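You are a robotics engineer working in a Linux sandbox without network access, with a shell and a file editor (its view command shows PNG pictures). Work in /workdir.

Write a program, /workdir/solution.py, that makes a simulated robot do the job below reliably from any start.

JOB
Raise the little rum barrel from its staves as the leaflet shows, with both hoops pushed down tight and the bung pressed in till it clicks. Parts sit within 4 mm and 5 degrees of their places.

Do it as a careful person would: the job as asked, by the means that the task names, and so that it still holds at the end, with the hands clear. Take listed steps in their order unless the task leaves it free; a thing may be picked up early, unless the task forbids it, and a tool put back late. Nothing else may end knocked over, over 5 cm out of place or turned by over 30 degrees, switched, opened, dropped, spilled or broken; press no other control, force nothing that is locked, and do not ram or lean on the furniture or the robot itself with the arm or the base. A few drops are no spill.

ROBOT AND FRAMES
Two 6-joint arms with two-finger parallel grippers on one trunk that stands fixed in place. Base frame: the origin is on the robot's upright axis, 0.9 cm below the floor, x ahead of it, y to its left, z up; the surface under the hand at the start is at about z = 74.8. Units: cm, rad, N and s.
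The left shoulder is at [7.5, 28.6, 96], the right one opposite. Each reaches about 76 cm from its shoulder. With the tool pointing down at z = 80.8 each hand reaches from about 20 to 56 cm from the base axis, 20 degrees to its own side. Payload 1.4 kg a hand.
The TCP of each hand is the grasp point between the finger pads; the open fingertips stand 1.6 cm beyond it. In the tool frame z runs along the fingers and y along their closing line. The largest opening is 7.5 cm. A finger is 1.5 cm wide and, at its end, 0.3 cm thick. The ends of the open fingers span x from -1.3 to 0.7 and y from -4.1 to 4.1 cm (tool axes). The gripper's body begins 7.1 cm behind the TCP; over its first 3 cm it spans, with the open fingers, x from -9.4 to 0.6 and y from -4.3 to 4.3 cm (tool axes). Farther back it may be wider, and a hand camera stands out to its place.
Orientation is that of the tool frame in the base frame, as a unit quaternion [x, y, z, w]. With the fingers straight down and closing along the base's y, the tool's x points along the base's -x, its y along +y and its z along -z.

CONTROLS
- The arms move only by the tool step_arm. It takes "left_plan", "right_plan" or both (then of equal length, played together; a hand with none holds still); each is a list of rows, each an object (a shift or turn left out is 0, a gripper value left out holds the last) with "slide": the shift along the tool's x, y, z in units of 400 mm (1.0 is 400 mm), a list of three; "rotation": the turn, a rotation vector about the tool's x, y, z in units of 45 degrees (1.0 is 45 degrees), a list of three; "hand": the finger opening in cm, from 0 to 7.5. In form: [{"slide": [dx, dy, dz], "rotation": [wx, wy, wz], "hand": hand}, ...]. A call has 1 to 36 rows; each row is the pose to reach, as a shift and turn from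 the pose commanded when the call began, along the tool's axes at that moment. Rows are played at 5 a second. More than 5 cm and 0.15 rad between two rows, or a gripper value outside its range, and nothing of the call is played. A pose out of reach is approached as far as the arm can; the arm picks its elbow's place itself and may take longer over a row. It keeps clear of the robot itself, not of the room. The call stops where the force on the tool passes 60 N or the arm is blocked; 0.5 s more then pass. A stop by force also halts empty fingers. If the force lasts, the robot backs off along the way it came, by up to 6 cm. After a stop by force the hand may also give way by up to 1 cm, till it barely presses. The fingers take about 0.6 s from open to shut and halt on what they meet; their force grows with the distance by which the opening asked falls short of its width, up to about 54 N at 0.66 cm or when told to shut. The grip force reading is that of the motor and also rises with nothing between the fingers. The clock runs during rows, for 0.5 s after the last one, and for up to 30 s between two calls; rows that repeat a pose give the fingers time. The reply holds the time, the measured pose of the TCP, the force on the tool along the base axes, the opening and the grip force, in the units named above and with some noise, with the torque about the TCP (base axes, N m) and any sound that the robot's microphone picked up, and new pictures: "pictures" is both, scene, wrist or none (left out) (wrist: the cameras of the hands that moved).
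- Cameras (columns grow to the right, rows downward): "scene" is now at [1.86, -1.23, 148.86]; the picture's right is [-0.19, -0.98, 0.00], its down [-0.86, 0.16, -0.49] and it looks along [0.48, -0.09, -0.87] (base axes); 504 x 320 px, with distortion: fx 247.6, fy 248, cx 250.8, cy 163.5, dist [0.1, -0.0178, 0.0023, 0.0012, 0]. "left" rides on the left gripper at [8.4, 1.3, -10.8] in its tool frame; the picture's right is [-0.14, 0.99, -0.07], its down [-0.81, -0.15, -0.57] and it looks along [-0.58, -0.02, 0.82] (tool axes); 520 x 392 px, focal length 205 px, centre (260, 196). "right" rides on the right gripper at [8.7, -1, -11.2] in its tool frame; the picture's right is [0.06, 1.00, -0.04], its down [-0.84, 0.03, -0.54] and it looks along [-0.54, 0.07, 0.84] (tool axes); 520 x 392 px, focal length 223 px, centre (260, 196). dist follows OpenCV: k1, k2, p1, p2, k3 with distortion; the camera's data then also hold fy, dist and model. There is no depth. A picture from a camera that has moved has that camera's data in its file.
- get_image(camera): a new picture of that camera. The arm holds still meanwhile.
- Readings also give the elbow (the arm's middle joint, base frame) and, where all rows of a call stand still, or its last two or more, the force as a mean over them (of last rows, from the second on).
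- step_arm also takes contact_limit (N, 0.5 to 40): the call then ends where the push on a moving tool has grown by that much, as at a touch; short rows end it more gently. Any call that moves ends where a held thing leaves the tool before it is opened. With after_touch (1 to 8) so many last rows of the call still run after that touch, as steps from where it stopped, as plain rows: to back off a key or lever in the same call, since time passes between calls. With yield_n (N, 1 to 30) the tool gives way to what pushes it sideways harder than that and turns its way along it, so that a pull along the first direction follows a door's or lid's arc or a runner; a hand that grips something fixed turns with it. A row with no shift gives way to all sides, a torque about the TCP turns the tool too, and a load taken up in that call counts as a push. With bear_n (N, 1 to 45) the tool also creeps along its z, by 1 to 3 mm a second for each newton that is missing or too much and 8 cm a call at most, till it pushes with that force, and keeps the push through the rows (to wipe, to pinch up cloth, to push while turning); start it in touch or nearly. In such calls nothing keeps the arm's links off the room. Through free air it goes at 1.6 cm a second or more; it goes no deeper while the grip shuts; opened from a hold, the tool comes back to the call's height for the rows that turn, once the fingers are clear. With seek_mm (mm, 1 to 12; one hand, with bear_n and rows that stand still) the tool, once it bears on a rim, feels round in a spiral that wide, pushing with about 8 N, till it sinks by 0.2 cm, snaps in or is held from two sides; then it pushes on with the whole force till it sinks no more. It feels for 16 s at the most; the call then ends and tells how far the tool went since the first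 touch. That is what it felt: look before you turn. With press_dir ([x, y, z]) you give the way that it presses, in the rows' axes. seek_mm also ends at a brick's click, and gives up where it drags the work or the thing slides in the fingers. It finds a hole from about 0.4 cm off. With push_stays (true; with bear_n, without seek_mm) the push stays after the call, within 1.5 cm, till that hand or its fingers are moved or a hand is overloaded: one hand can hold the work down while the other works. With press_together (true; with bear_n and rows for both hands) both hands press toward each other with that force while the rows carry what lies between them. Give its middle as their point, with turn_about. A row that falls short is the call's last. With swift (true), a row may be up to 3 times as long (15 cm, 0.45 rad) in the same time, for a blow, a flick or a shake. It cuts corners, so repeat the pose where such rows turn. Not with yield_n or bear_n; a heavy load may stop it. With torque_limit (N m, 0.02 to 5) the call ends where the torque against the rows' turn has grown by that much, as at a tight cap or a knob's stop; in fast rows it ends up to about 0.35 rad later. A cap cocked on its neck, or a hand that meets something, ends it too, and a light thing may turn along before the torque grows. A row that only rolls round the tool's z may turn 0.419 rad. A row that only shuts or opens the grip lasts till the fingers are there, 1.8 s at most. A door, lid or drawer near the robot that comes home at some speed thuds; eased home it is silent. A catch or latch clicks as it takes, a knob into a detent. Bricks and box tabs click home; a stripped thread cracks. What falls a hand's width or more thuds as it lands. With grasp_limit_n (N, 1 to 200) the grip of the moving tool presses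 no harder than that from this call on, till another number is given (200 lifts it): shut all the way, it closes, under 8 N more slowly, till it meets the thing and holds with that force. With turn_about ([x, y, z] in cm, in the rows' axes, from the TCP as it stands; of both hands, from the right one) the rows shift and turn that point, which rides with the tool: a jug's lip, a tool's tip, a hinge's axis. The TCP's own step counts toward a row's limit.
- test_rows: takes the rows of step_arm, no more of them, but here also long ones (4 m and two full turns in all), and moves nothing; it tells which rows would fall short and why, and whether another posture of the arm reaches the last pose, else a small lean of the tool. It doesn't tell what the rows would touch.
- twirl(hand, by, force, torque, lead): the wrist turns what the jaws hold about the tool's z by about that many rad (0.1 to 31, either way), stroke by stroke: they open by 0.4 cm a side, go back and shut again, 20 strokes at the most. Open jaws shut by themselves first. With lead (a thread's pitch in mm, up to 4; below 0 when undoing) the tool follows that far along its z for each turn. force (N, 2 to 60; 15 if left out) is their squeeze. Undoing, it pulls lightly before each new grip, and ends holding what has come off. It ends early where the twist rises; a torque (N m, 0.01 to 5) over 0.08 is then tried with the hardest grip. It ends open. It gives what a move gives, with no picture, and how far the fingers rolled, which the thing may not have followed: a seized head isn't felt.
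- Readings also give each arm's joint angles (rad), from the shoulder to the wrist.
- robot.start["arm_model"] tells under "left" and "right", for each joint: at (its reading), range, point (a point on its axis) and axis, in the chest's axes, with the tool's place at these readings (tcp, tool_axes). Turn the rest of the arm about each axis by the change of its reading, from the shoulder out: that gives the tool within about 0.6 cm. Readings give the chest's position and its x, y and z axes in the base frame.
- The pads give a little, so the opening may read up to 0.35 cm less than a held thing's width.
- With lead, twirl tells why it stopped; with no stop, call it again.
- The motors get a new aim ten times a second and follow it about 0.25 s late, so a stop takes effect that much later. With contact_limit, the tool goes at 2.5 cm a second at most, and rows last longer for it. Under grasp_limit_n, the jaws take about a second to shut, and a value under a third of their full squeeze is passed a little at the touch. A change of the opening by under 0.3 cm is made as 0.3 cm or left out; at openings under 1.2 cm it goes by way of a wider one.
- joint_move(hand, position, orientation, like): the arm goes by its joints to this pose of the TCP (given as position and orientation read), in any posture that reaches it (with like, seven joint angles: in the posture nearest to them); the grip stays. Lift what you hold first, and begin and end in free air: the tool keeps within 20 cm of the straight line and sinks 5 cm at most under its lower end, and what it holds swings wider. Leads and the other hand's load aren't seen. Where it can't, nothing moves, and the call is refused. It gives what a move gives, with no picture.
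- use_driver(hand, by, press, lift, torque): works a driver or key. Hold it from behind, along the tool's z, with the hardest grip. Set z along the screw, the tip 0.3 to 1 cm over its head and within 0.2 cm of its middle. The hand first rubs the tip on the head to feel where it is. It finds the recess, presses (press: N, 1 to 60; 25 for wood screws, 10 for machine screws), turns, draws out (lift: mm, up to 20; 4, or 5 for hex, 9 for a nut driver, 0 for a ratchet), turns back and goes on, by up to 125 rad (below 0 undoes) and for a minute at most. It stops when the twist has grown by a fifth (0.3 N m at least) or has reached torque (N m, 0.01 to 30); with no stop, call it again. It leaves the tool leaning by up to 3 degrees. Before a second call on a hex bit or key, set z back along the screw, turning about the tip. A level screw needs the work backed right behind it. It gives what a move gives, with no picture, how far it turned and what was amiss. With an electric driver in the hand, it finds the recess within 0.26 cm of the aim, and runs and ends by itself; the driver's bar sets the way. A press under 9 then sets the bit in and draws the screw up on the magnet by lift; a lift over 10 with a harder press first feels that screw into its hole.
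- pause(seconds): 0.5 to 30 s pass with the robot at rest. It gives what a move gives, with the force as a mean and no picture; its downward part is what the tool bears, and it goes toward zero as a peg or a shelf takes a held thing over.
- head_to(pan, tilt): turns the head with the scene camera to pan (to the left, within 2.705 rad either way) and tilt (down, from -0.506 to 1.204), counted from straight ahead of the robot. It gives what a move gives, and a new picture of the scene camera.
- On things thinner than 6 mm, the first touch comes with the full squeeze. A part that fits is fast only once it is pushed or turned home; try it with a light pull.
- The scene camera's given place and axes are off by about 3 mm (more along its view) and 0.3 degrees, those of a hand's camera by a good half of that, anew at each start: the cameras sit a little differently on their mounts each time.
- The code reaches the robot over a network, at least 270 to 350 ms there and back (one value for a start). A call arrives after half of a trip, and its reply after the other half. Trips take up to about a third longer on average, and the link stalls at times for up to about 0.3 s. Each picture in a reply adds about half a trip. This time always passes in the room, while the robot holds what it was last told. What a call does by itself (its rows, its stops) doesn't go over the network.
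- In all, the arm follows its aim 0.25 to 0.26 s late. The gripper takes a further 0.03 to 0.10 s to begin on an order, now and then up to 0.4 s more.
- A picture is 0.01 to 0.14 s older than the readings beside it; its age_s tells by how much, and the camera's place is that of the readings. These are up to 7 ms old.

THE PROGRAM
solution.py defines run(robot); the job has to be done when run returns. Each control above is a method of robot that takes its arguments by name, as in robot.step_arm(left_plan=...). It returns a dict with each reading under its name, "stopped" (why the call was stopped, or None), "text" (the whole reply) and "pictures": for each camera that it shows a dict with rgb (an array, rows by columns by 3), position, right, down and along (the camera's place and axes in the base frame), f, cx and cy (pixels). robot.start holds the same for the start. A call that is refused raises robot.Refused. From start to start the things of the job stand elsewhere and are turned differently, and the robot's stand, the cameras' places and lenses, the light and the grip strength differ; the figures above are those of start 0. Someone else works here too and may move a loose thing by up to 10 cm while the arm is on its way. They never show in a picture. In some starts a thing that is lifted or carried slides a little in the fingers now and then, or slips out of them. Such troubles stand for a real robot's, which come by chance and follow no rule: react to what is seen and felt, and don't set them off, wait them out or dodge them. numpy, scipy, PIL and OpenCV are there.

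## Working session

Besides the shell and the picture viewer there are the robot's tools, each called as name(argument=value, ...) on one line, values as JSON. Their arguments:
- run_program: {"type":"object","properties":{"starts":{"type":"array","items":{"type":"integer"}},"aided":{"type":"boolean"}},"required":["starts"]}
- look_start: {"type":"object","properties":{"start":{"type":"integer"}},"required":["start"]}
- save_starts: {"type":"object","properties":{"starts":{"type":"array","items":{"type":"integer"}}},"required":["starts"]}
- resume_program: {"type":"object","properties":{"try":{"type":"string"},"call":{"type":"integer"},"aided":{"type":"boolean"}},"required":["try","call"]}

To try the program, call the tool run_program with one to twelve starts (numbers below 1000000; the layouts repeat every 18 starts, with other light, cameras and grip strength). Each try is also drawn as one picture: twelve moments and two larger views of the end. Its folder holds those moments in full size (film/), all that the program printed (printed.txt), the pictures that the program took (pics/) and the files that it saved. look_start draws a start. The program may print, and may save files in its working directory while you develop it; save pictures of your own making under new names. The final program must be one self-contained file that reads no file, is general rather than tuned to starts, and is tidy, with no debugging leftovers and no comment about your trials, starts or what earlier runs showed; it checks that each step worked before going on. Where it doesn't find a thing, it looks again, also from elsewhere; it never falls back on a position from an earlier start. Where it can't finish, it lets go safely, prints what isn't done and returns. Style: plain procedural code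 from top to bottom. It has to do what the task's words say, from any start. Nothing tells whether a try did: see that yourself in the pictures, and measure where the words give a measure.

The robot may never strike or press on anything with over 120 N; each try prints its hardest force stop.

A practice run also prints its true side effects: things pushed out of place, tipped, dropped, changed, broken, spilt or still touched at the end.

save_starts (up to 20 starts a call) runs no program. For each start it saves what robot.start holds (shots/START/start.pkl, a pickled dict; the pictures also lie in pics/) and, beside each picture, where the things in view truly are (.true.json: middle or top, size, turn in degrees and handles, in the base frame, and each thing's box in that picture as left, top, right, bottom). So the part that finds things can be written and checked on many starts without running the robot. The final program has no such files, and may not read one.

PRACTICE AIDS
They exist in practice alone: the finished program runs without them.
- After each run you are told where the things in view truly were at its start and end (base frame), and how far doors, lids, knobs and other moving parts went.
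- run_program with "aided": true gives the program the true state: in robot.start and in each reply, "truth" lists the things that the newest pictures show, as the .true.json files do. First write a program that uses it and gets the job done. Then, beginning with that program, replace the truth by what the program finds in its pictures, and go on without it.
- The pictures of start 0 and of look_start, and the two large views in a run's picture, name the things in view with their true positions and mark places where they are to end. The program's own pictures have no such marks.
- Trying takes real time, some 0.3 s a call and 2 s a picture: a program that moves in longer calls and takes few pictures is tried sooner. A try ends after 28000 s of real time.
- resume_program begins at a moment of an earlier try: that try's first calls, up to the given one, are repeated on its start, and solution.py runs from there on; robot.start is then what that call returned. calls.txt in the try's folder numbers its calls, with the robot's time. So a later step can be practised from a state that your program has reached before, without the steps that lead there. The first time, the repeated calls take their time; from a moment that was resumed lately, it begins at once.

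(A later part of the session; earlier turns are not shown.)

```bash
cd /workdir && cat src/8_taking.py src/9_job.py dev/hooks.py dev/r1.py
```

```text
# ---------------------------------------------------------------- taking things and passing them on

FINGER_SLANT = 0.28       # between the tool's z and the middle line of a finger
STAND_OFF = 5.0
SQUARE = np.array(rectangle(-1, 1, -1, 1, 0))
LEADING_POINTS = {kind: SQUARE * [0.5, 1.8, 0] + [-1.1, 0, -STAVE_END] if kind in STAVES else 0.6 * SHAPES[kind]["radius"] * SQUARE
                  for kind in SHAPES}


def grip_family(spots, frames, slants, depths, widths, costs, final):
    """Grips that meet a thing at these spots, close along the frames' y and come along their z, slanted about y."""
    spot, flip, slant, depth = grid(np.arange(len(spots)), [0, np.pi], slants, depths)
    T = (shift(*np.transpose(spots)) @ frames)[spot] @ spin(EZ, flip) @ spin(EY, -slant) @ shift(0.3 * depth, 0, depth - FINGERTIP)
    return {"T": T, "width": np.broadcast_to(widths, len(spots))[spot], "final": np.full(len(T), final),
            "cost": np.broadcast_to(costs, len(spots))[spot] + 0.8 * (slant - 0.2) ** 2 + 0.4 / depth ** 2}


def stave_grips(size):
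    """By the edges, or by the faces from a side, from the lower end or from the upper end."""
    def radii(z):
        return [np.interp(z, STAVE_SECTIONS[:, 0], column) for column in STAVE_SECTIONS.T[1:]]

    z, roll, way = grid([-5.0, -4.0, -3.0, -1.5, 0, 1.5, 4.0, 5.0], [-0.2, 0, 0.2], [1, -1])
    outside = radii(z)[1]
    families = [grip_family(size * np.c_[outside * np.cos(EIGHTH / 2) - STAVE_RADIUS, 0 * z, z],
                            spin(EZ, roll) @ spin(EY, way * np.pi / 2), [-0.6, -0.3, 0, 0.25, 0.5, 0.75, 1.0], [0.42, 0.55, 0.7, 0.9, 1.4],
                            2 * size * outside * np.sin(EIGHTH / 2), 0.01 * (z + 2) ** 2 + 2.5 * abs(roll), False)]
    z, roll, way = grid([-5.2, -3.5, -1.8, 0, 1.4, 3.7], [-0.2, 0, 0.2], [1, -1])
    inside, outside = radii(z)
    families.append(grip_family(size * np.c_[(inside + outside) / 2 - STAVE_RADIUS, 0 * z, z],
                                spin(EY, -0.04 * z) @ spin(EZ, roll) @ spin(EX, way * np.pi / 2) @ spin(EZ, np.pi / 2),
                                [-0.4, -0.1, 0.2, 0.5, 0.8], [0.8, 1.4], size * (outside - inside), 0.01 * (z + 2) ** 2 + 3 * abs(roll), False))
    for z, lean, way, depth in ((-6.3, 0.17, 0, 1.1), (6.27, -0.21, np.pi, 1.0)):
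        inside, outside = radii(z)
        families.append(grip_family(size * np.array([[(inside + outside) / 2 - STAVE_RADIUS, 0, z]]),
                                    spin(EY, lean) @ spin(EX, way) @ spin(EZ, np.pi / 2), np.arange(-0.2, 0.9, 0.12), [depth],
                                    size * (outside - inside), 0, z > 0))
    return joined(families)


def grips_for(w, kind):
    """Poses of the tool on a thing, with its width there. With the final ones it can be set in its place."""
    if kind in STAVES:
        return stave_grips(w["size"])
    around = spin(EZ, np.arange(24) * np.pi / 12)
    if kind in ("head", "bung"):
        height, width = (1.75, 3.12) if kind == "head" else (2.3, 2.52)
        return grip_family(w["size"] * height * around[:, :3, 2], around @ END_FOR_END, [0, 0.28, 0.5, 0.75], [0.7], w["size"] * width, 0, True)
    lower, upper, height = HOOPS.get(kind, (5.28, 6.29, BAND_HEIGHT))
    return grip_family(w["size"] * apply(around, [[0, upper - 0.08, height]])[:, 0],
                       around @ spin(EX, np.pi + np.arctan2(lower - upper, height)), [0, 0.28, 0.5, 0.75],
                       [0.55 * min(height, 3) * w["size"]], 0.3, 0, True)


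def strain(room):
    return np.where(room > 0.03, 0.06 / np.maximum(room, 0.03), np.inf)


def reach_costs(w, hand, poses, *more):
    """How awkward these tool poses are for this arm, each together with the further ones, and its postures in them."""
    q, room = postures(w, hand, poses)
    for other in more:
        near, other_room = postures(w, hand, other)
        room = np.where(abs(near - q).max(-1) < 0.7, np.minimum(room, other_room), 0)
    return strain(room), q


def with_air(w, scene, q, costs, least, count=400):
    """Adds to the lowest of these costs for a lack of air around the postures; the others are given up."""
    best = np.argsort(costs)[:count]
    best, result = best[np.isfinite(costs[best])], np.full(len(costs), np.inf)
    if len(best):
        air = clearance(w, scene, q[best])
        result[best] = np.where(air > least, costs[best] + 0.1 / (air - least + 0.15).clip(0.1), np.inf)
    return result


def taking_costs(w, hand, thing, grips, onward):
    """For each grip: how awkward it is to take the thing so from where it lies and go on, and the opening for it."""
    poses, lowest = thing["T"] @ grips["T"], hull(w, thing)[:, 2].min()
    scene = scene_for(w, hand, alone=True) | {"floor": lowest if abs(lowest - w["table"]) < 0.7 else w["table"]}
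    costs, q = reach_costs(w, hand, poses, poses @ shift(0, 0, -STAND_OFF), shift(-1, 0, 3) @ poses)
    tips = apply(poses, FINGERTIP * EZ + SQUARE * [0.45, 0.5, 0] + SQUARE * EY * grips["width"][:, None, None] / 2)
    costs += grips["cost"] + onward + np.where(tips[..., 2].min(1) > scene["floor"], 0, np.inf)
    best, openings = np.full(len(costs), np.inf), np.zeros(len(costs))
    for family in (grips["width"] > 4, grips["width"] <= 4):
        for gap, extra in ((1.8, 0), (0.8, 0.7)) if family.any() else ():
            scene["opening"] = min(grips["width"][family].max() + gap, 7.5)
            tried = with_air(w, scene, q, np.where(family, costs + extra, np.inf), 0.08, 500)
            for back in (1.5, STAND_OFF):
                tried = with_air(w, scene, joints_for(hand, poses @ shift(0, 0, -back)), tried, 0.15, 100)
            openings, best = np.where(tried < best, scene["opening"], openings), np.minimum(tried, best)
    return best, openings


def placing_costs(w, hand, thing, grips, places):
    """For each grip and each of these poses of the thing: how awkward it is to set it down there from above."""
    poses = (places @ grips["T"][:, None]).reshape(-1, 4, 4)
    costs, q = reach_costs(w, hand, poses, shift(0, 0, 4.5) @ poses, poses @ shift(0, 0, -3.5))
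    costs += np.repeat(np.where(grips["final"], grips["cost"], np.inf), len(places))
    scene = scene_for(w, hand, grips["width"][grips["final"]].max() + 0.6, [thing], alone=True) | {"load": np.zeros((0, 3))}
    return with_air(w, scene, q, costs, -0.1).reshape(-1, len(places))


def steer(w, hand, thing, place, eyes, within, tries=4):
    """Brings the tool, or what it holds, to a pose in the thing's frame, as seen by these hands. Gives the last miss."""
    arm = w["arms"][hand]
    for _ in range(tries):
        glide(w, hand, thing["T"] @ place @ (inverse(arm["grip"]) if arm["held"] else pose()))
        check_hold(w, hand)
        look(w, *eyes)
        now = arm["held"]["T"] if arm["held"] else tool(w, hand)
        marks = w["size"] * LEADING_POINTS[arm["held"]["kind"]] if arm["held"] else FINGERTIP * np.array([EZ])
        miss = norm(apply(now, marks) - apply(thing["T"] @ place, marks)).max()
        say("  steer", hand, "miss", miss, apply(inverse(thing["T"] @ place) @ now, marks).mean(0) - marks.mean(0), np.degrees(difference(inverse(thing["T"] @ place) @ now, pose())[:3]))  # DEV
        if miss < within:
            break
    return miss


def confirm(w, thing):
    """Gives up the belief about a thing that the last look didn't bear out."""
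    if thing["shown"] > 25 and thing["support"] < 0.45:
        if not holder(w, thing):
            lose(thing)
        raise RuntimeError("the %s is not where it was thought to be" % thing["kind"])


def close_on(w, hand, thing, grips, number):
    """Shuts the fingers on a thing, and checks its width between them."""
    arm = w["arms"][hand]
    before = arm["opening"]
    set_fingers(w, hand, 0)
    if not -0.55 < arm["opening"] - grips["width"][number] < 0.4:
        set_fingers(w, hand, before)
        glide(w, hand, tool(w, hand) @ shift(0, 0, -STAND_OFF))
        raise RuntimeError("the %s hand missed its grip on the %s" % (hand, thing["kind"]))
    giver = holder(w, thing)
    if giver:
        w["arms"][giver]["held"] = None
    arm.update(held=thing, width=grips["width"][number], final=grips["final"][number])
    off_centre = (inverse(tool(w, hand)) @ thing["T"] @ grips["T"][number])[1, 3]
    put(w, thing, shift(*-off_centre * tool(w, hand)[:3, 1]) @ thing["T"], [0.06] * 3 + [0.3] * 3)


def take(w, hand, thing, grips, number, opening):
    """Takes a thing from where it lies, and lifts it clear."""
    grip = grips["T"][number]
    park(w, OTHER[hand])
    travel(w, hand, postures(w, hand, thing["T"] @ grip @ shift(0, 0, -STAND_OFF))[0], opening)
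    forget(w, thing["terms"], [0.03] * 3 + [0.2] * 3, 1.0)
    look(w, hand, reaches=(12, 7, 4, 2))
    confirm(w, thing)
    steer(w, hand, thing, grip @ shift(0, 0, -2), [hand], 0.3, 2)
    confirm(w, thing)
    steer(w, hand, thing, grip, [hand], 0.15, 2)
    close_on(w, hand, thing, grips, number)
    lift(w, hand, 5)
    look(w, hand, reaches=(14, 8, 4, 2))
    confirm(w, thing)


def lift(w, hand, height):
    """Raises the tool, and draws it in where the arm is too short for that."""
    start = tool(w, hand)
    inward = unit((arm_root(hand) - start[:3, 3]) * [1, 1, 0])
    poses = shift(*np.transpose(height * (EZ + np.arange(0, 1, 0.1)[:, None] * inward))) @ start
    glide(w, hand, poses[np.minimum(postures(w, hand, poses)[1], 0.02).argmax()])
    check_hold(w, hand)


def park(w, hand):
    if norm(joints(w, hand) - PARKED) > 0.3:
        travel(w, hand, PARKED)


def crowding(first, second):
    """For each pair of grips on one thing: how much the two grippers are in each other's way."""
    balls = np.r_[PALM_BALLS, [(0, 0, 0.6, 1), (-0.8, 0, -1.4, 1.7), (-2, 0, -4.4, 2.8)]]
    gaps = cdist(apply(first, balls[:, :3]).reshape(-1, 3), apply(second, balls[:, :3]).reshape(-1, 3))
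    gaps = (gaps.reshape(len(first), len(balls), len(second), len(balls)) - balls[:, 3] - balls[:, 3, None, None]).min((1, 3))
    return np.where(gaps > 1, 2 / gaps.clip(1, 4), np.inf)


def plan_meeting(w, giver, grips, costs):
    """The giver's posture for passing on what it holds, and the grip in which the other hand takes it."""
    arm, taker = w["arms"][giver], OTHER[giver]
    own, back, count = inverse(arm["grip"]), shift(0, 0, -STAND_OFF), 40000
    costs = costs + crowding(own[None], grips["T"])[0]
    chosen = np.argsort(costs + w["dice"].uniform(0, 0.5, len(costs)))[:20]
    poses = pose(Rotation.random(count, random_state=w["dice"]).as_matrix(),
                 w["dice"].uniform([26, -20, w["table"] + 10], [48, 20, w["table"] + 32], (count, 3)))
    giving, _ = reach_costs(w, giver, poses @ own, poses @ own @ back)
    giving += 0.03 * (poses[:, 2, 3] - w["table"]) + 0.1 * (12 - inside_table(w, poses[:, :3, 3])).clip(0)
    giving += 0.1 * (18 - norm(poses[:, :2, 3] - the(w, "foot")["T"][:2, 3])).clip(0)
    poses, giving = poses[np.isfinite(giving)], giving[np.isfinite(giving)]
    tools = poses @ grips["T"][chosen, None]
    total = reach_costs(w, taker, tools, tools @ back)[0] + giving + costs[chosen, None]
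    scenes = scene_for(w, giver, alone=True), scene_for(w, taker, 7.5, alone=True)
    for k, n in zip(*np.unravel_index(np.argsort(total, None)[:min(np.isfinite(total).sum(), 600)], total.shape)):
        giver_q = joints_for(giver, poses[n] @ own @ np.array([pose(), back]))
        taker_q = joints_for(taker, tools[k, n] @ np.array([pose(), back]))
        (a, radii), (b, _) = arm_balls(giver, giver_q, arm["width"] + 2), arm_balls(taker, taker_q, grips["width"][chosen[k]] + 2)
        gaps = norm(a[:, None, :, None] - b[None, :, None]) - radii - radii[:, None]
        if (gaps.min() > 0.8 and min(gaps[..., -10:].min(), gaps[..., -10:, :].min()) > 3
                and min(clearance(w, scene, q).min() for scene, q in zip(scenes, (giver_q, taker_q))) > 2.5):
            return giver_q[0], chosen[k]
    return None


def pass_on(w, giver, posture, grips, number):
    """Passes what one hand holds to the other."""
    taker, thing, grip = OTHER[giver], w["arms"][giver]["held"], grips["T"][number]
    park(w, taker)
    travel(w, giver, posture)
    look(w, giver, reaches=(14, 8, 4, 2))
    travel(w, taker, joints_for(taker, thing["T"] @ grip @ shift(0, 0, -STAND_OFF)), min(grips["width"][number] + 2.2, 7.5))
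    look(w, *HANDS, reaches=(14, 8, 4, 2))
    confirm(w, thing)
    steer(w, taker, thing, grip @ shift(0, 0, -3), HANDS, 0.4, 2)
    steer(w, taker, thing, grip, HANDS, 0.15, 3)
    close_on(w, taker, thing, grips, number)
    set_fingers(w, giver, w["arms"][giver]["width"] + 2)
    glide(w, giver, tool(w, giver) @ shift(0, 0, -STAND_OFF))
    check_hold(w, taker)
    look(w, *HANDS, reaches=(14, 8, 4, 2))
    confirm(w, thing)


def present_grip(w, hand):
    arm = w["arms"][hand]
    return {"T": inverse(arm["grip"])[None], "width": np.array([arm["width"]]), "final": np.array([True]), "cost": np.zeros(1)}


def burden(w, thing):
    """The things that lie on this one."""
    own = skin(w, thing)
    plan, found = cKDTree(own[:, :2]), []
    for other in known(w, thing, the(w, "leaflet")):
        points = skin(w, other)
        gap, below = plan.query(points[:, :2], distance_upper_bound=0.25)
        rise = points[gap < 1, 2] - own[below[gap < 1], 2]
        if len(rise) > 10 and rise.mean() > 0.5 and not other["kind"].endswith("block"):
            found.append(other)
    return found


def fetch(w, things, places):
    """Gets the handiest of these like things into a hand that can set it at one of the places. Gives hand and place."""
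    grips = grips_for(w, things[0]["kind"])
    placing = {hand: placing_costs(w, hand, things[0], grips, places).min(1) for hand in HANDS}
    say("placing", [placing[hand].min() for hand in HANDS])  # DEV
    if not any(holder(w, thing) for thing in things):
        options = []
        for hand in HANDS:
            next_grips = np.argsort(placing[OTHER[hand]])[:12:2]
            passing = (crowding(grips["T"], grips["T"][next_grips]) + placing[OTHER[hand]][next_grips]).min(1)
            onward = np.minimum(placing[hand], np.minimum(passing + 0.5, placing[hand].min() + 2.5))
            for thing in things:
                costs, openings = taking_costs(w, hand, thing, grips, onward + 9 * len(burden(w, thing)))
                options.append((costs.min(), hand, thing, costs.argmin(), openings[costs.argmin()]))
        cost, hand, thing, number, opening = min(options, key=lambda option: option[0])
        say("take", thing["kind"], thing["T"][:3, 3], hand, "costs", np.array([o[0] for o in options]), "grip", grips["T"][number][:3, 3], grips["T"][number][:3, 2], opening)  # DEV
        if not np.isfinite(cost):
            raise RuntimeError("no hand can take the %s" % thing["kind"])
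        take(w, hand, thing, grips, number, opening)
    thing = next(thing for thing in things if holder(w, thing))
    for _ in range(4):
        hand = holder(w, thing)
        snap(w, "held")  # DEV
        costs = placing_costs(w, hand, thing, present_grip(w, hand), places)[0]
        if w["arms"][hand]["final"] and np.isfinite(costs.min()):
            return hand, costs.argmin()
        meeting = (plan_meeting(w, hand, grips, placing[OTHER[hand]])
                   or plan_meeting(w, hand, grips, grips["cost"] + 0.3 * (grips["T"][:, 2, 3] - 5 * grips["T"][:, 2, 2]).clip(-1)))
        if not meeting:
            break
        say("pass", hand, meeting[0], grips["T"][meeting[1]][:3, 3], grips["T"][meeting[1]][:3, 2])  # DEV
        pass_on(w, hand, meeting[0], grips, meeting[1])
    raise RuntimeError("no hand can bring the %s to its place" % thing["kind"])


# ---------------------------------------------------------------- the job

SURVEY = np.array([[0.89, -0.14, 1.63, 1.3, 1.6, 0.88], [-0.44, -0.21, 2.13, 1.01, 0.9, 1.86], [-0.42, -0.06, 1.89, 1.3, 1.41, -0.33],
                   [0.9, 0.15, 1.86, 0.75, 2.32, -1.83], [0.64, 0.74, 0.84, 1.3, 1.79, -1.89], [0.05, 0.47, 1.28, 1.42, 1.98, -1.83],
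                   [-0.31, 0.28, 1.4, 1.13, 1.53, -1.88], [-0.47, -0.24, 1.88, 0.93, 1.57, -1.68]])


def get_bearings(w):
    views = []
    for hand in HANDS:
        set_command(w, hand, tool_pose(hand, PARKED))
    for hand in HANDS:
        for q in [*SURVEY, PARKED]:
            if set_command(w, hand, tool_pose(hand, q)):
                views.append(picture(w, hand))
    calibrate(w, views)
    first_sight(w, views)
    dev_look(w, views[3:5])  # DEV


def stave_seat(w, slot, height=0.0, out=0.0, lean=0.0, aside=0.0):
    """In the foot's frame: a stave in its slot, or with its lower end so far from there."""
    heel = w["size"] * np.array([-1.1, 0, -STAVE_END])
    return (spin(EZ, slot * EIGHTH) @ shift(w["size"] * STAVE_RADIUS + heel[0] + out, aside, w["size"] * GROOVE_HEIGHT + height)
            @ spin(EY, lean) @ shift(*-heel))


def let_go(w, hand, gap=0.6, back=4.0):
    arm = w["arms"][hand]
    thing, arm["held"] = arm["held"], None
    set_fingers(w, hand, max(arm["width"], arm["opening"]) + gap)
    put(w, thing, thing["T"], [0.04] * 3 + [0.3] * 3)
    glide(w, hand, tool(w, hand) @ shift(0, 0, -back))


def raise_stave(w, kind, slot):
    foot = the(w, "foot")
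    loose = [thing for thing in known(w) if thing["kind"] == kind and thing["seat"] is None]
    hand, _ = fetch(w, loose, foot["T"] @ stave_seat(w, slot)[None])
    arm = w["arms"][hand]
    thing = arm["held"]
    working = joints_for(hand, foot["T"] @ np.array([stave_seat(w, slot, 4.5, 2.0), stave_seat(w, slot)]) @ inverse(arm["grip"]))
    park(w, OTHER[hand])
    travel(w, hand, working[0])
    heel = foot["T"] @ stave_seat(w, slot) @ shift(0, 0, -3)
    watch(w, OTHER[hand], heel[:3, 3], working, heel[:3, 0])
    look(w, *HANDS, reaches=(12, 7, 4, 2))
    confirm(w, foot)
    confirm(w, thing)
    snap(w, "insert")  # DEV
    steer(w, hand, foot, stave_seat(w, slot, 3.6, 1.0, 0.04), HANDS, 0.2)
    steer(w, hand, foot, stave_seat(w, slot, 3.3, 0.25, 0.04), HANDS, 0.12)
    steer(w, hand, foot, stave_seat(w, slot, 1.7, 0.2, 0.03), HANDS, 0.1)
    steer(w, hand, foot, stave_seat(w, slot, 0.7, 0.1, 0.02), HANDS, 0.15, 2)
    steer(w, hand, foot, stave_seat(w, slot, -0.2, 0.0, 0.01), HANDS, 0.3, 2)
    let_go(w, hand)
    look(w, *HANDS)
    say("seated", difference(inverse(foot["T"] @ stave_seat(w, slot)) @ thing["T"], pose()) * [57, 57, 57, 1, 1, 1])  # DEV
    confirm(w, thing)
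    thing["seat"] = slot
    park(w, hand)


# ---- development hooks
import pickle, time, sys, traceback, glob
DEV = dict(n=0, t0=time.time(), log=None, truth=[], clock=0)
np.set_printoptions(precision=2, suppress=True, linewidth=200)
def say(*a):
    if DEV['log'] is None: DEV['log'] = open('log.txt', 'w', buffering=1) if DEV.get('live') else sys.stdout
    print(DEV['n'], *[('%.2f' % x if isinstance(x, (float, np.floating)) else np.array(x) if isinstance(x, list) and x and isinstance(x[0], (float, np.floating)) else x) for x in a], file=DEV['log'])
class Counting:
    def __init__(self, robot): self._r = robot
    def __getattr__(self, k):
        v = getattr(self._r, k)
        if k in ('start', 'Refused'): return v
        def call(**kw):
            DEV['n'] += 1
            r = v(**kw)
            DEV['clock'] = r.get('clock', DEV['clock'])
            if r.get('pictures') and r.get('truth'): DEV['truth'] = r['truth']
            return r
        return call
def dev_reply(w, hand, reply):
    arm = w['arms'][hand]
    extra = [l for l in reply['text'].split('\n') if l.strip() and not l.startswith(('left_', 'right_', 'left joints', 'right joints', 'chest', 'head', 'clock'))]
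    extra = [l for l in extra if 'played' not in l or reply['stopped']]
    err = 1000 * (arm['read'] - arm['aim']) if 'aim' in arm else np.zeros(6)
    say('     .', hand[0], tool(w, hand)[:3, 3], 'op', arm['opening'], 'F', np.round(reply[hand + '_wrist_force']).astype(int), 'e', np.round(err).astype(int), *extra)
def dev_overlay(w, view, sc=2):
    things = [t for t in known(w) if t['kind'] != 'leaflet' and in_sight(view, t, 60)]
    im = cv2.resize(view['rgb'][..., ::-1], None, fx=sc, fy=sc, interpolation=cv2.INTER_CUBIC); F = faces_in_view(w, view, things)
    for t in things:
        m = edge_matches(w, view, F, t, 2)
        if m:
            ok = (m['quality'] * (abs(m['offset']) < 1)).max(1) > .15
            for p, o in zip(m['spots'], ok): cv2.circle(im, tuple(np.round(((p + .5) * sc - .5) * 4).astype(int)), 4, (0, 255, 0) if o else (255, 0, 255), -1, cv2.LINE_8, 2)
    return im
def dev_look(w, views):
    if DEV.get('live'):
        os.makedirs('looks', exist_ok=True)
        pickle.dump(dict(size=w['size'], table=w['table'], things=w['things'], arms=w['arms'], truth=DEV['truth'], doubt=w['doubt'].astype(np.float32),
                         views=[{k: v[k] for k in ('hand', 'f', 'centre', 'T', 'read', 'way', 'terms', 'call')} for v in views]), open('looks/%d.pkl' % DEV['n'], 'wb'))
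    eye = views[0]['T'][:3, 3]
    near = sorted([t for t in known(w) if t.get('shown', 0) > 20], key=lambda t: norm(t['T'][:3, 3] - eye) - 99 * bool(holder(w, t)) - 10 * (t['kind'] == 'foot'))[:5]
    say('    look', ''.join(v['hand'][0] for v in views), ' '.join('%s%s %d/%d' % ('*' * bool(holder(w, t)), t['kind'][:4], 100 * t['support'], t['shown']) for t in near))
def snap(w, tag):
    say('SNAP', tag, 'real %d s, clock %d, cpu %d, size %.3f' % (time.time() - DEV['t0'], DEV['clock'], time.process_time(), w['size']))
    if DEV.get('live'): pickle.dump({k: v for k, v in w.items() if k != 'robot'}, open('snap%d.pkl' % DEV['n'], 'wb'))
def dev_world(robot, resume=None):
    DEV['live'] = True
    robot = Counting(robot)
    if resume:
        w = pickle.load(open(glob.glob('/workdir/runs/%s*/snap%d.pkl' % resume)[0], 'rb')); w['robot'] = robot; DEV['n'] = resume[1]
    else: w = new_world(robot)
    w['dbg'] = []
    return w
RESUME = ('013',38)
def run(robot):
    w = dev_world(robot, RESUME)
    try:
        if not RESUME:
            get_bearings(w)
            y = [t['yaw'] for t in robot.start['truth'] + DEV['truth'] if t['name'] == 'barrel foot'][0] - 90; F = the(w, 'foot')['T']
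            the(w, 'foot')['T'] = F @ spin(EZ, EIGHTH * round((np.radians(y) - np.arctan2(F[1, 0], F[0, 0])) / EIGHTH))
            snap(w, 'found')
        for k in range(4):
            if not any(t['seat'] == k for t in w['things']):
                raise_stave(w, STAVES[k == 0], k); snap(w, 'stave %d' % k)
    except Exception:
        say(traceback.format_exc())
```

```bash
cd /workdir && cat src/4_vision.py src/5_fitting.py
```

```text
# ---------------------------------------------------------------- pictures

CONTRAST = np.array([1.0, 2.0, 2.0], np.float32)
# Each paint's tones, counted from those of the table, and their spread.
PALETTE, PALETTE_SPREAD = np.array([[[-0.03, 0.00, 0.00], [0.20, 0.05, 0.05]], [[-0.25, 0.45, 0.43], [0.27, 0.07, 0.20]],
                                    [[-0.78, 0.33, 0.20], [0.18, 0.06, 0.12]], [[-0.65, 0.09, 0.02], [0.28, 0.06, 0.05]],
                                    [[-0.60, 0.38, 0.22], [0.33, 0.11, 0.15]], [[0.12, 0.28, 0.36], [0.28, 0.07, 0.12]],
                                    [[-1.10, 0.20, 0.05], [0.30, 0.07, 0.06]], [[0.35, 0.19, 0.16], [0.22, 0.06, 0.07]]],
                                   np.float32).transpose(1, 0, 2)


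def rays(view, spots):
    return np.concatenate([(spots - view["centre"]) / view["f"], np.ones(spots.shape[:-1] + (1,))], -1)


def pixels(view, points):
    """Where points, given in the camera's frame, lie in the picture."""
    return points[..., :2] / np.maximum(points[..., 2:], 0.01) * view["f"] + view["centre"]


def sample(image, spots):
    """The image's values at these spots; zero outside it."""
    flat = np.clip(spots.reshape(-1, 2), -9, 9999).astype(np.float32)
    sheet = np.pad(flat, ((0, 256 - len(flat) % 256), (0, 0))).reshape(-1, 256, 2)
    values = cv2.remap(image, sheet, None, cv2.INTER_LINEAR).reshape((-1,) + image.shape[2:])
    return values[:len(flat)].reshape(spots.shape[:-1] + image.shape[2:])


def tones(rgb):
    """Lightness, redness and yellowness, as logarithms."""
    red, green, blue = np.moveaxis(np.log(rgb + np.float32(10)), -1, 0)
    return np.stack([(red + green + blue) / 3, red - green, green - blue], -1)


def new_view(w, hand, picture):
    arm = w["arms"][hand]
    view = {"hand": hand, "rgb": np.ascontiguousarray(picture["rgb"], np.uint8), "f": picture["f"],
            "centre": np.array([picture["cx"], picture["cy"]]) - 0.5, "T": tool(w, hand) @ mount(w, hand),
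            "read": arm["read"], "way": arm["way"], "terms": error_terms(w, hand, arm["read"], arm["way"])}
    view["open"] = np.ones(view["rgb"].shape[:2], np.uint8)
    for quad in apply(inverse(mount(w, hand)), gripper_shape(arm["opening"])["quads"]):
        outline = np.concatenate([quad + share * (np.roll(quad, 1, 0) - quad) for share in np.arange(0, 1, 0.1)])
        outline = outline[outline[:, 2] > 0.5]
        if len(outline):
            cv2.fillConvexPoly(view["open"], cv2.convexHull(pixels(view, outline).astype(np.int32)), 0)
    view["smooth"] = cv2.GaussianBlur(view["rgb"].astype(np.float32), (0, 0), 0.6)
    view["clear"] = cv2.erode(view["open"], np.ones((5, 5)), borderValue=0)
    other = OTHER[hand]
    centres, radii = arm_balls(other, joints(w, other), 0)
    for centre, radius in zip(apply(inverse(view["T"]), centres[-13:]), radii[-13:]):
        if centre[2] > radius:
            ball = pixels(view, centre + radius * unit(np.transpose(grid(*[[-1, -0.4, 0.4, 1]] * 3))))
            cv2.fillConvexPoly(view["clear"], cv2.convexHull(ball.astype(np.int32)), 0)
    view["other hand"] = turned_faces(view, gripper_shape(w["arms"][other]["opening"]), tool(w, other), 1.0)
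    return view


def bluish(view):
    """Where the picture is bluer than the grey gripper in it."""
    tone = tones(view["smooth"])
    warmth = (tone - np.median(tone[view["open"] == 0], 0)) @ [0, 1, 1]
    return (cv2.blur((warmth < -0.12).astype(np.float32), (7, 7)) > 0.8).astype(np.uint8) * view["open"]


def likeness(w, view):
    """For each pixel and paint, from 0 to 255: how much the pixel looks like that paint."""
    if "like" not in view:
        tone = tones(view["smooth"]) - w["arms"][view["hand"]]["table tone"]
        like = np.array([np.exp(-0.3 * dot(*[(tone - mean) / spread] * 2)) for mean, spread in zip(PALETTE, PALETTE_SPREAD)])
        view["like"] = (255 * like / (like.max(0) + 0.03)).astype(np.uint8)
        view["like"][PAPER] = cv2.morphologyEx(cv2.medianBlur(view["like"][PAPER], 5), cv2.MORPH_CLOSE, np.ones((25, 25)))
    return view["like"]


# ---------------------------------------------------------------- fitting shapes to the edges in pictures

def turned_faces(view, shape, T, size):
    """A body's faces that are turned to the camera: their outlines in the picture, planes and paints."""
    T = inverse(view["T"]) @ T
    quads, normal = apply(T, size * shape["quads"].reshape(-1, 3)).reshape(-1, 4, 3), shape["normal"] @ T[:3, :3].T
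    reach = dot(normal, quads[:, 0] + quads[:, 2]) / 2
    front = (reach < 0) & (quads[..., 2].min(1) > 1)
    return pixels(view, quads[front]), normal[front] / reach[front, None], shape["paint"][front]


def faces_in_view(w, view, things, more=None):
    faces = [turned_faces(view, SHAPES[thing["kind"]], thing["T"], w["size"]) for thing in things]
    return [np.concatenate(column) for column in zip(more or view["other hand"], *faces)]


def first_hits(view, faces, spots):
    """Depth and paint of the nearest face behind each spot of the picture."""
    depth, seen = np.full(len(spots), np.inf), np.full(len(spots), TABLE)
    low, high = faces[0].min(1).astype(np.float32), faces[0].max(1).astype(np.float32)
    near = np.flatnonzero(((low < spots.max(0, initial=0)) & (high > spots.min(0, initial=9999))).all(1))
    u, v = spots.astype(np.float32).T[..., None]
    spot, face = np.nonzero((u > low[near, 0]) & (u < high[near, 0]) & (v > low[near, 1]) & (v < high[near, 1]))
    outline, plane, paint = (column[near[face]] for column in faces)
    x, y = (outline - spots[spot, None]).T
    inside = np.flatnonzero((x * np.roll(y, -1, 0) <= y * np.roll(x, -1, 0) + 1e-6).all(0))
    distance = 1 / dot(plane[inside], rays(view, spots[spot[inside]]))
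    order = np.argsort(-distance)
    depth[spot[inside][order]], seen[spot[inside][order]] = distance[order], paint[inside][order]
    return depth, seen


def edge_matches(w, view, faces, thing, reach):
    """For the points of a thing's edges that the view should show: the picture's edges within reach across them."""
    shape, T = SHAPES[thing["kind"]], inverse(view["T"]) @ thing["T"]
    points = apply(T, w["size"] * shape["edge"])
    facing = dot((shape["normal"] @ T[:3, :3].T)[shape["edge faces"]], points) < 0
    spots = pixels(view, points)
    keep = np.flatnonzero(((facing[0] != facing[1]) | (facing[0] & shape["crease"])) & (points[:, 2] > 2)
                          & (sample(view["clear"], spots) > 0))
    if len(keep) < 4:
        return None
    along = unit(pixels(view, points[keep] + 0.01 * shape["edge way"][keep] @ T[:3, :3].T) - spots[keep])
    points, spots, across = points[keep], spots[keep], along @ [[0, 1], [-1, 0]]
    depth, paint = (column.reshape(2, -1) for column in first_hits(view, faces, np.r_[spots - 0.3 * across, spots + 0.3 * across]))
    keep = (depth.max(0) > points[:, 2] - 0.25) & (paint < BRASS).all(0)
    if keep.sum() < 4:
        return None
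    points, spots, along, across, paint = points[keep], spots[keep], along[keep], across[keep], paint[:, keep]
    sight, eye = points @ view["T"][:3, :3].T, view["T"][:3, 3]
    before_room = (paint == TABLE).any(0) & (inside_table(w, eye + sight * (w["table"] - eye[2]) / np.minimum(sight[:, 2:], -0.01)) < 0)
    steps = np.arange(-reach - 1.5, reach + 1.6, 0.5)
    line = spots[:, None] + steps[:, None] * across[:, None]
    colour = sum(sample(view["smooth"], line + side * along[:, None]) for side in (-1.2, 0, 1.2)) / 3
    sharp = norm(colour[:, 2:] - colour[:, :-2])
    tone = tones(colour) * CONTRAST
    jump = tone[:, 4:] - tone[:, :-4]
    palette = PALETTE * CONTRAST
    plain = before_room | (paint[0] == paint[1]) | (paint == STEEL).any(0) & (paint != OAK).all(0)
    agree = np.where(plain[:, None], 0.6, np.clip(0.4 + dot(unit(jump), unit(palette[paint[1]] - palette[paint[0]])[:, None]), 0, 1))
    before, here, after = sharp[:, :-2], sharp[:, 1:-1], sharp[:, 2:]
    quality = dot(jump, jump) / (dot(jump, jump) + 0.2 ** 2) * agree * (here > before) * (here >= after)
    quality *= sample(view["clear"], line[:, 2:-2])
    offset = steps[2:-2] + 0.25 * (after - before) / np.maximum(2 * here - before - after, abs(after - before) + 1e-6)
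    best = np.argsort(-quality, 1)[:, :4]
    pull = np.c_[across, -dot(across, points[:, :2]) / points[:, 2]] * (view["f"] / points[:, 2:]) @ view["T"][:3, :3].T
    lever = apply(view["T"], points) - thing["T"][:3, 3]
    return {"offset": np.take_along_axis(offset, best, 1), "quality": np.take_along_axis(quality, best, 1),
            "by thing": np.c_[np.cross(lever, pull), pull], "by size": dot(lever, pull),
            "by camera": -np.c_[np.cross(sight, pull), pull], "plain": plain,
            "trust": np.full(len(points), 1 / (2 + len(points) / 25)), "spots": spots}


def joined(matches):
    return {name: np.concatenate([match[name] for match in matches]) for name in matches[0]}


def best_change(found, slope, stiffness, drift, reach):
    """The change that lays the edge points on the picture's edges, its covariance, and how well each point fits."""
    change = np.zeros(len(drift))
    for blur in np.geomspace(reach / 2.5, max(reach / 6, 0.5), 5):
        miss = found["offset"] - (slope @ change)[:, None]
        chance = found["quality"] * np.exp(-0.5 * (miss / blur / 1.3) ** 2)
        share = chance / (chance.sum(1, keepdims=True) + 0.15) * found["trust"][:, None] / blur ** 2
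        doubt = np.linalg.inv(slope.T * share.sum(1) @ slope + stiffness)
        change += doubt @ (slope.T @ dot(share, miss) - stiffness @ (drift + change))
    return change, doubt, chance.max(1)


def support(plain, fits):
    """The share of a thing's edges that the pictures show where they should be; faint edges count less."""
    weight = np.where(plain, 0.25, 1.0)
    return dot(weight, np.minimum(fits / 0.4, 1)) / (weight.sum() + 1)


def settle(w, views, thing, others, reaches, spread):
    """Moves a thing to where its edges fit the views best, and gives their support there."""
    first, share = thing["T"], 0.0
    rest = [faces_in_view(w, view, others) for view in views]
    for reach in reaches:
        matches = [edge_matches(w, view, faces_in_view(w, view, [thing], faces), thing, reach)
                   for view, faces in zip(views, rest)]
        if not any(matches):
            return 0.0
        found = joined([match for match in matches if match])
        change, _, fits = best_change(found, found["by thing"], np.diag(spread ** -2), difference(thing["T"], first), reach)
        thing["T"], share = nudged(thing["T"], change), support(found["plain"], fits)
    return share


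def holder(w, thing):
    return next((hand for hand in HANDS if w["arms"][hand]["held"] is thing), None)


def thing_slopes(w, thing, count):
    """How a thing's pose changes with the world's terms; those of a held thing are its pose in the hand."""
    slopes, hand = np.zeros((6, count)), holder(w, thing)
    slopes[:, thing["terms"]] = np.eye(6)
    if hand:
        arm = w["arms"][hand]
        slopes[:, thing["terms"]] = np.kron(np.eye(2), tool(w, hand)[:3, :3])
        slopes[:, ARM_TERMS[hand]] = jacobian(hand, joints(w, hand), thing["T"][:3, 3]) @ error_terms(w, hand, arm["read"], arm["way"])
    return slopes


def fit_world(w, views, reaches, play, distance):
    """Corrects the arms' errors, the parts' size and the poses of all things within this distance of the cameras.

    Each thing is left with the number of its edge points in view and with their support."""
    own = len(w["doubt"])
    count = own + 6 * len(views)
    stiffness = np.diag(np.r_[np.zeros(own), np.tile(play, len(views)) ** -2])
    stiffness[:own, :own] = np.linalg.inv(w["doubt"])
    drift = np.zeros(count)
    for reach in reaches:
        matches, slopes, moves = [], [], np.zeros((len(views), 6, count))
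        for number, view in enumerate(views):
            moves[number][:, ARM_TERMS[view["hand"]]], moves[number][:, own + 6 * number + np.arange(6)] = camera_slopes(w, view)
            near = [thing for thing in known(w) if thing["kind"] != "leaflet" and in_sight(view, thing, distance)]
            faces = faces_in_view(w, view, near)
            for thing in near:
                match = edge_matches(w, view, faces, thing, reach)
                if match:
                    matches.append(match | {"owner": np.full(len(match["trust"]), thing["terms"][0])})
                    slopes.append(match["by camera"] @ moves[number] + match["by thing"] @ thing_slopes(w, thing, count))
                    slopes[-1][:, SIZE_TERM] = match["by size"]
        for thing in w["things"]:
            thing["shown"], thing["support"] = 0, 0.0
        if not matches:
            return
        found = joined(matches)
        change, doubt, fits = best_change(found, np.concatenate(slopes), stiffness, drift, reach)
        drift += change
        w["doubt"] = (doubt + doubt.T)[:own, :own] / 2
        w["size"] *= 1 + change[SIZE_TERM]
        for view, move in zip(views, moves):
            view["T"] = nudged(view["T"], move @ change)
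        for hand, arm in w["arms"].items():
            arm["errors"] += change[ARM_TERMS[hand]]
            if arm["held"]:
                arm["grip"] = nudged(arm["grip"], change[arm["held"]["terms"]])
        for thing in known(w):
            its = found["owner"] == thing["terms"][0]
            thing["T"] = nudged(thing["T"], change[thing["terms"]])
            thing["shown"], thing["support"] = its.sum(), support(found["plain"][its], fits[its])
        carry_along(w)


def in_sight(view, thing, distance):
    middle, radius = apply(inverse(view["T"]), thing["T"][:3, 3]), SHAPES[thing["kind"]]["radius"]
    return norm(middle) < distance and (abs(middle[:2]) < middle[2] * view["centre"] / view["f"] + 1.5 * radius).all()
```

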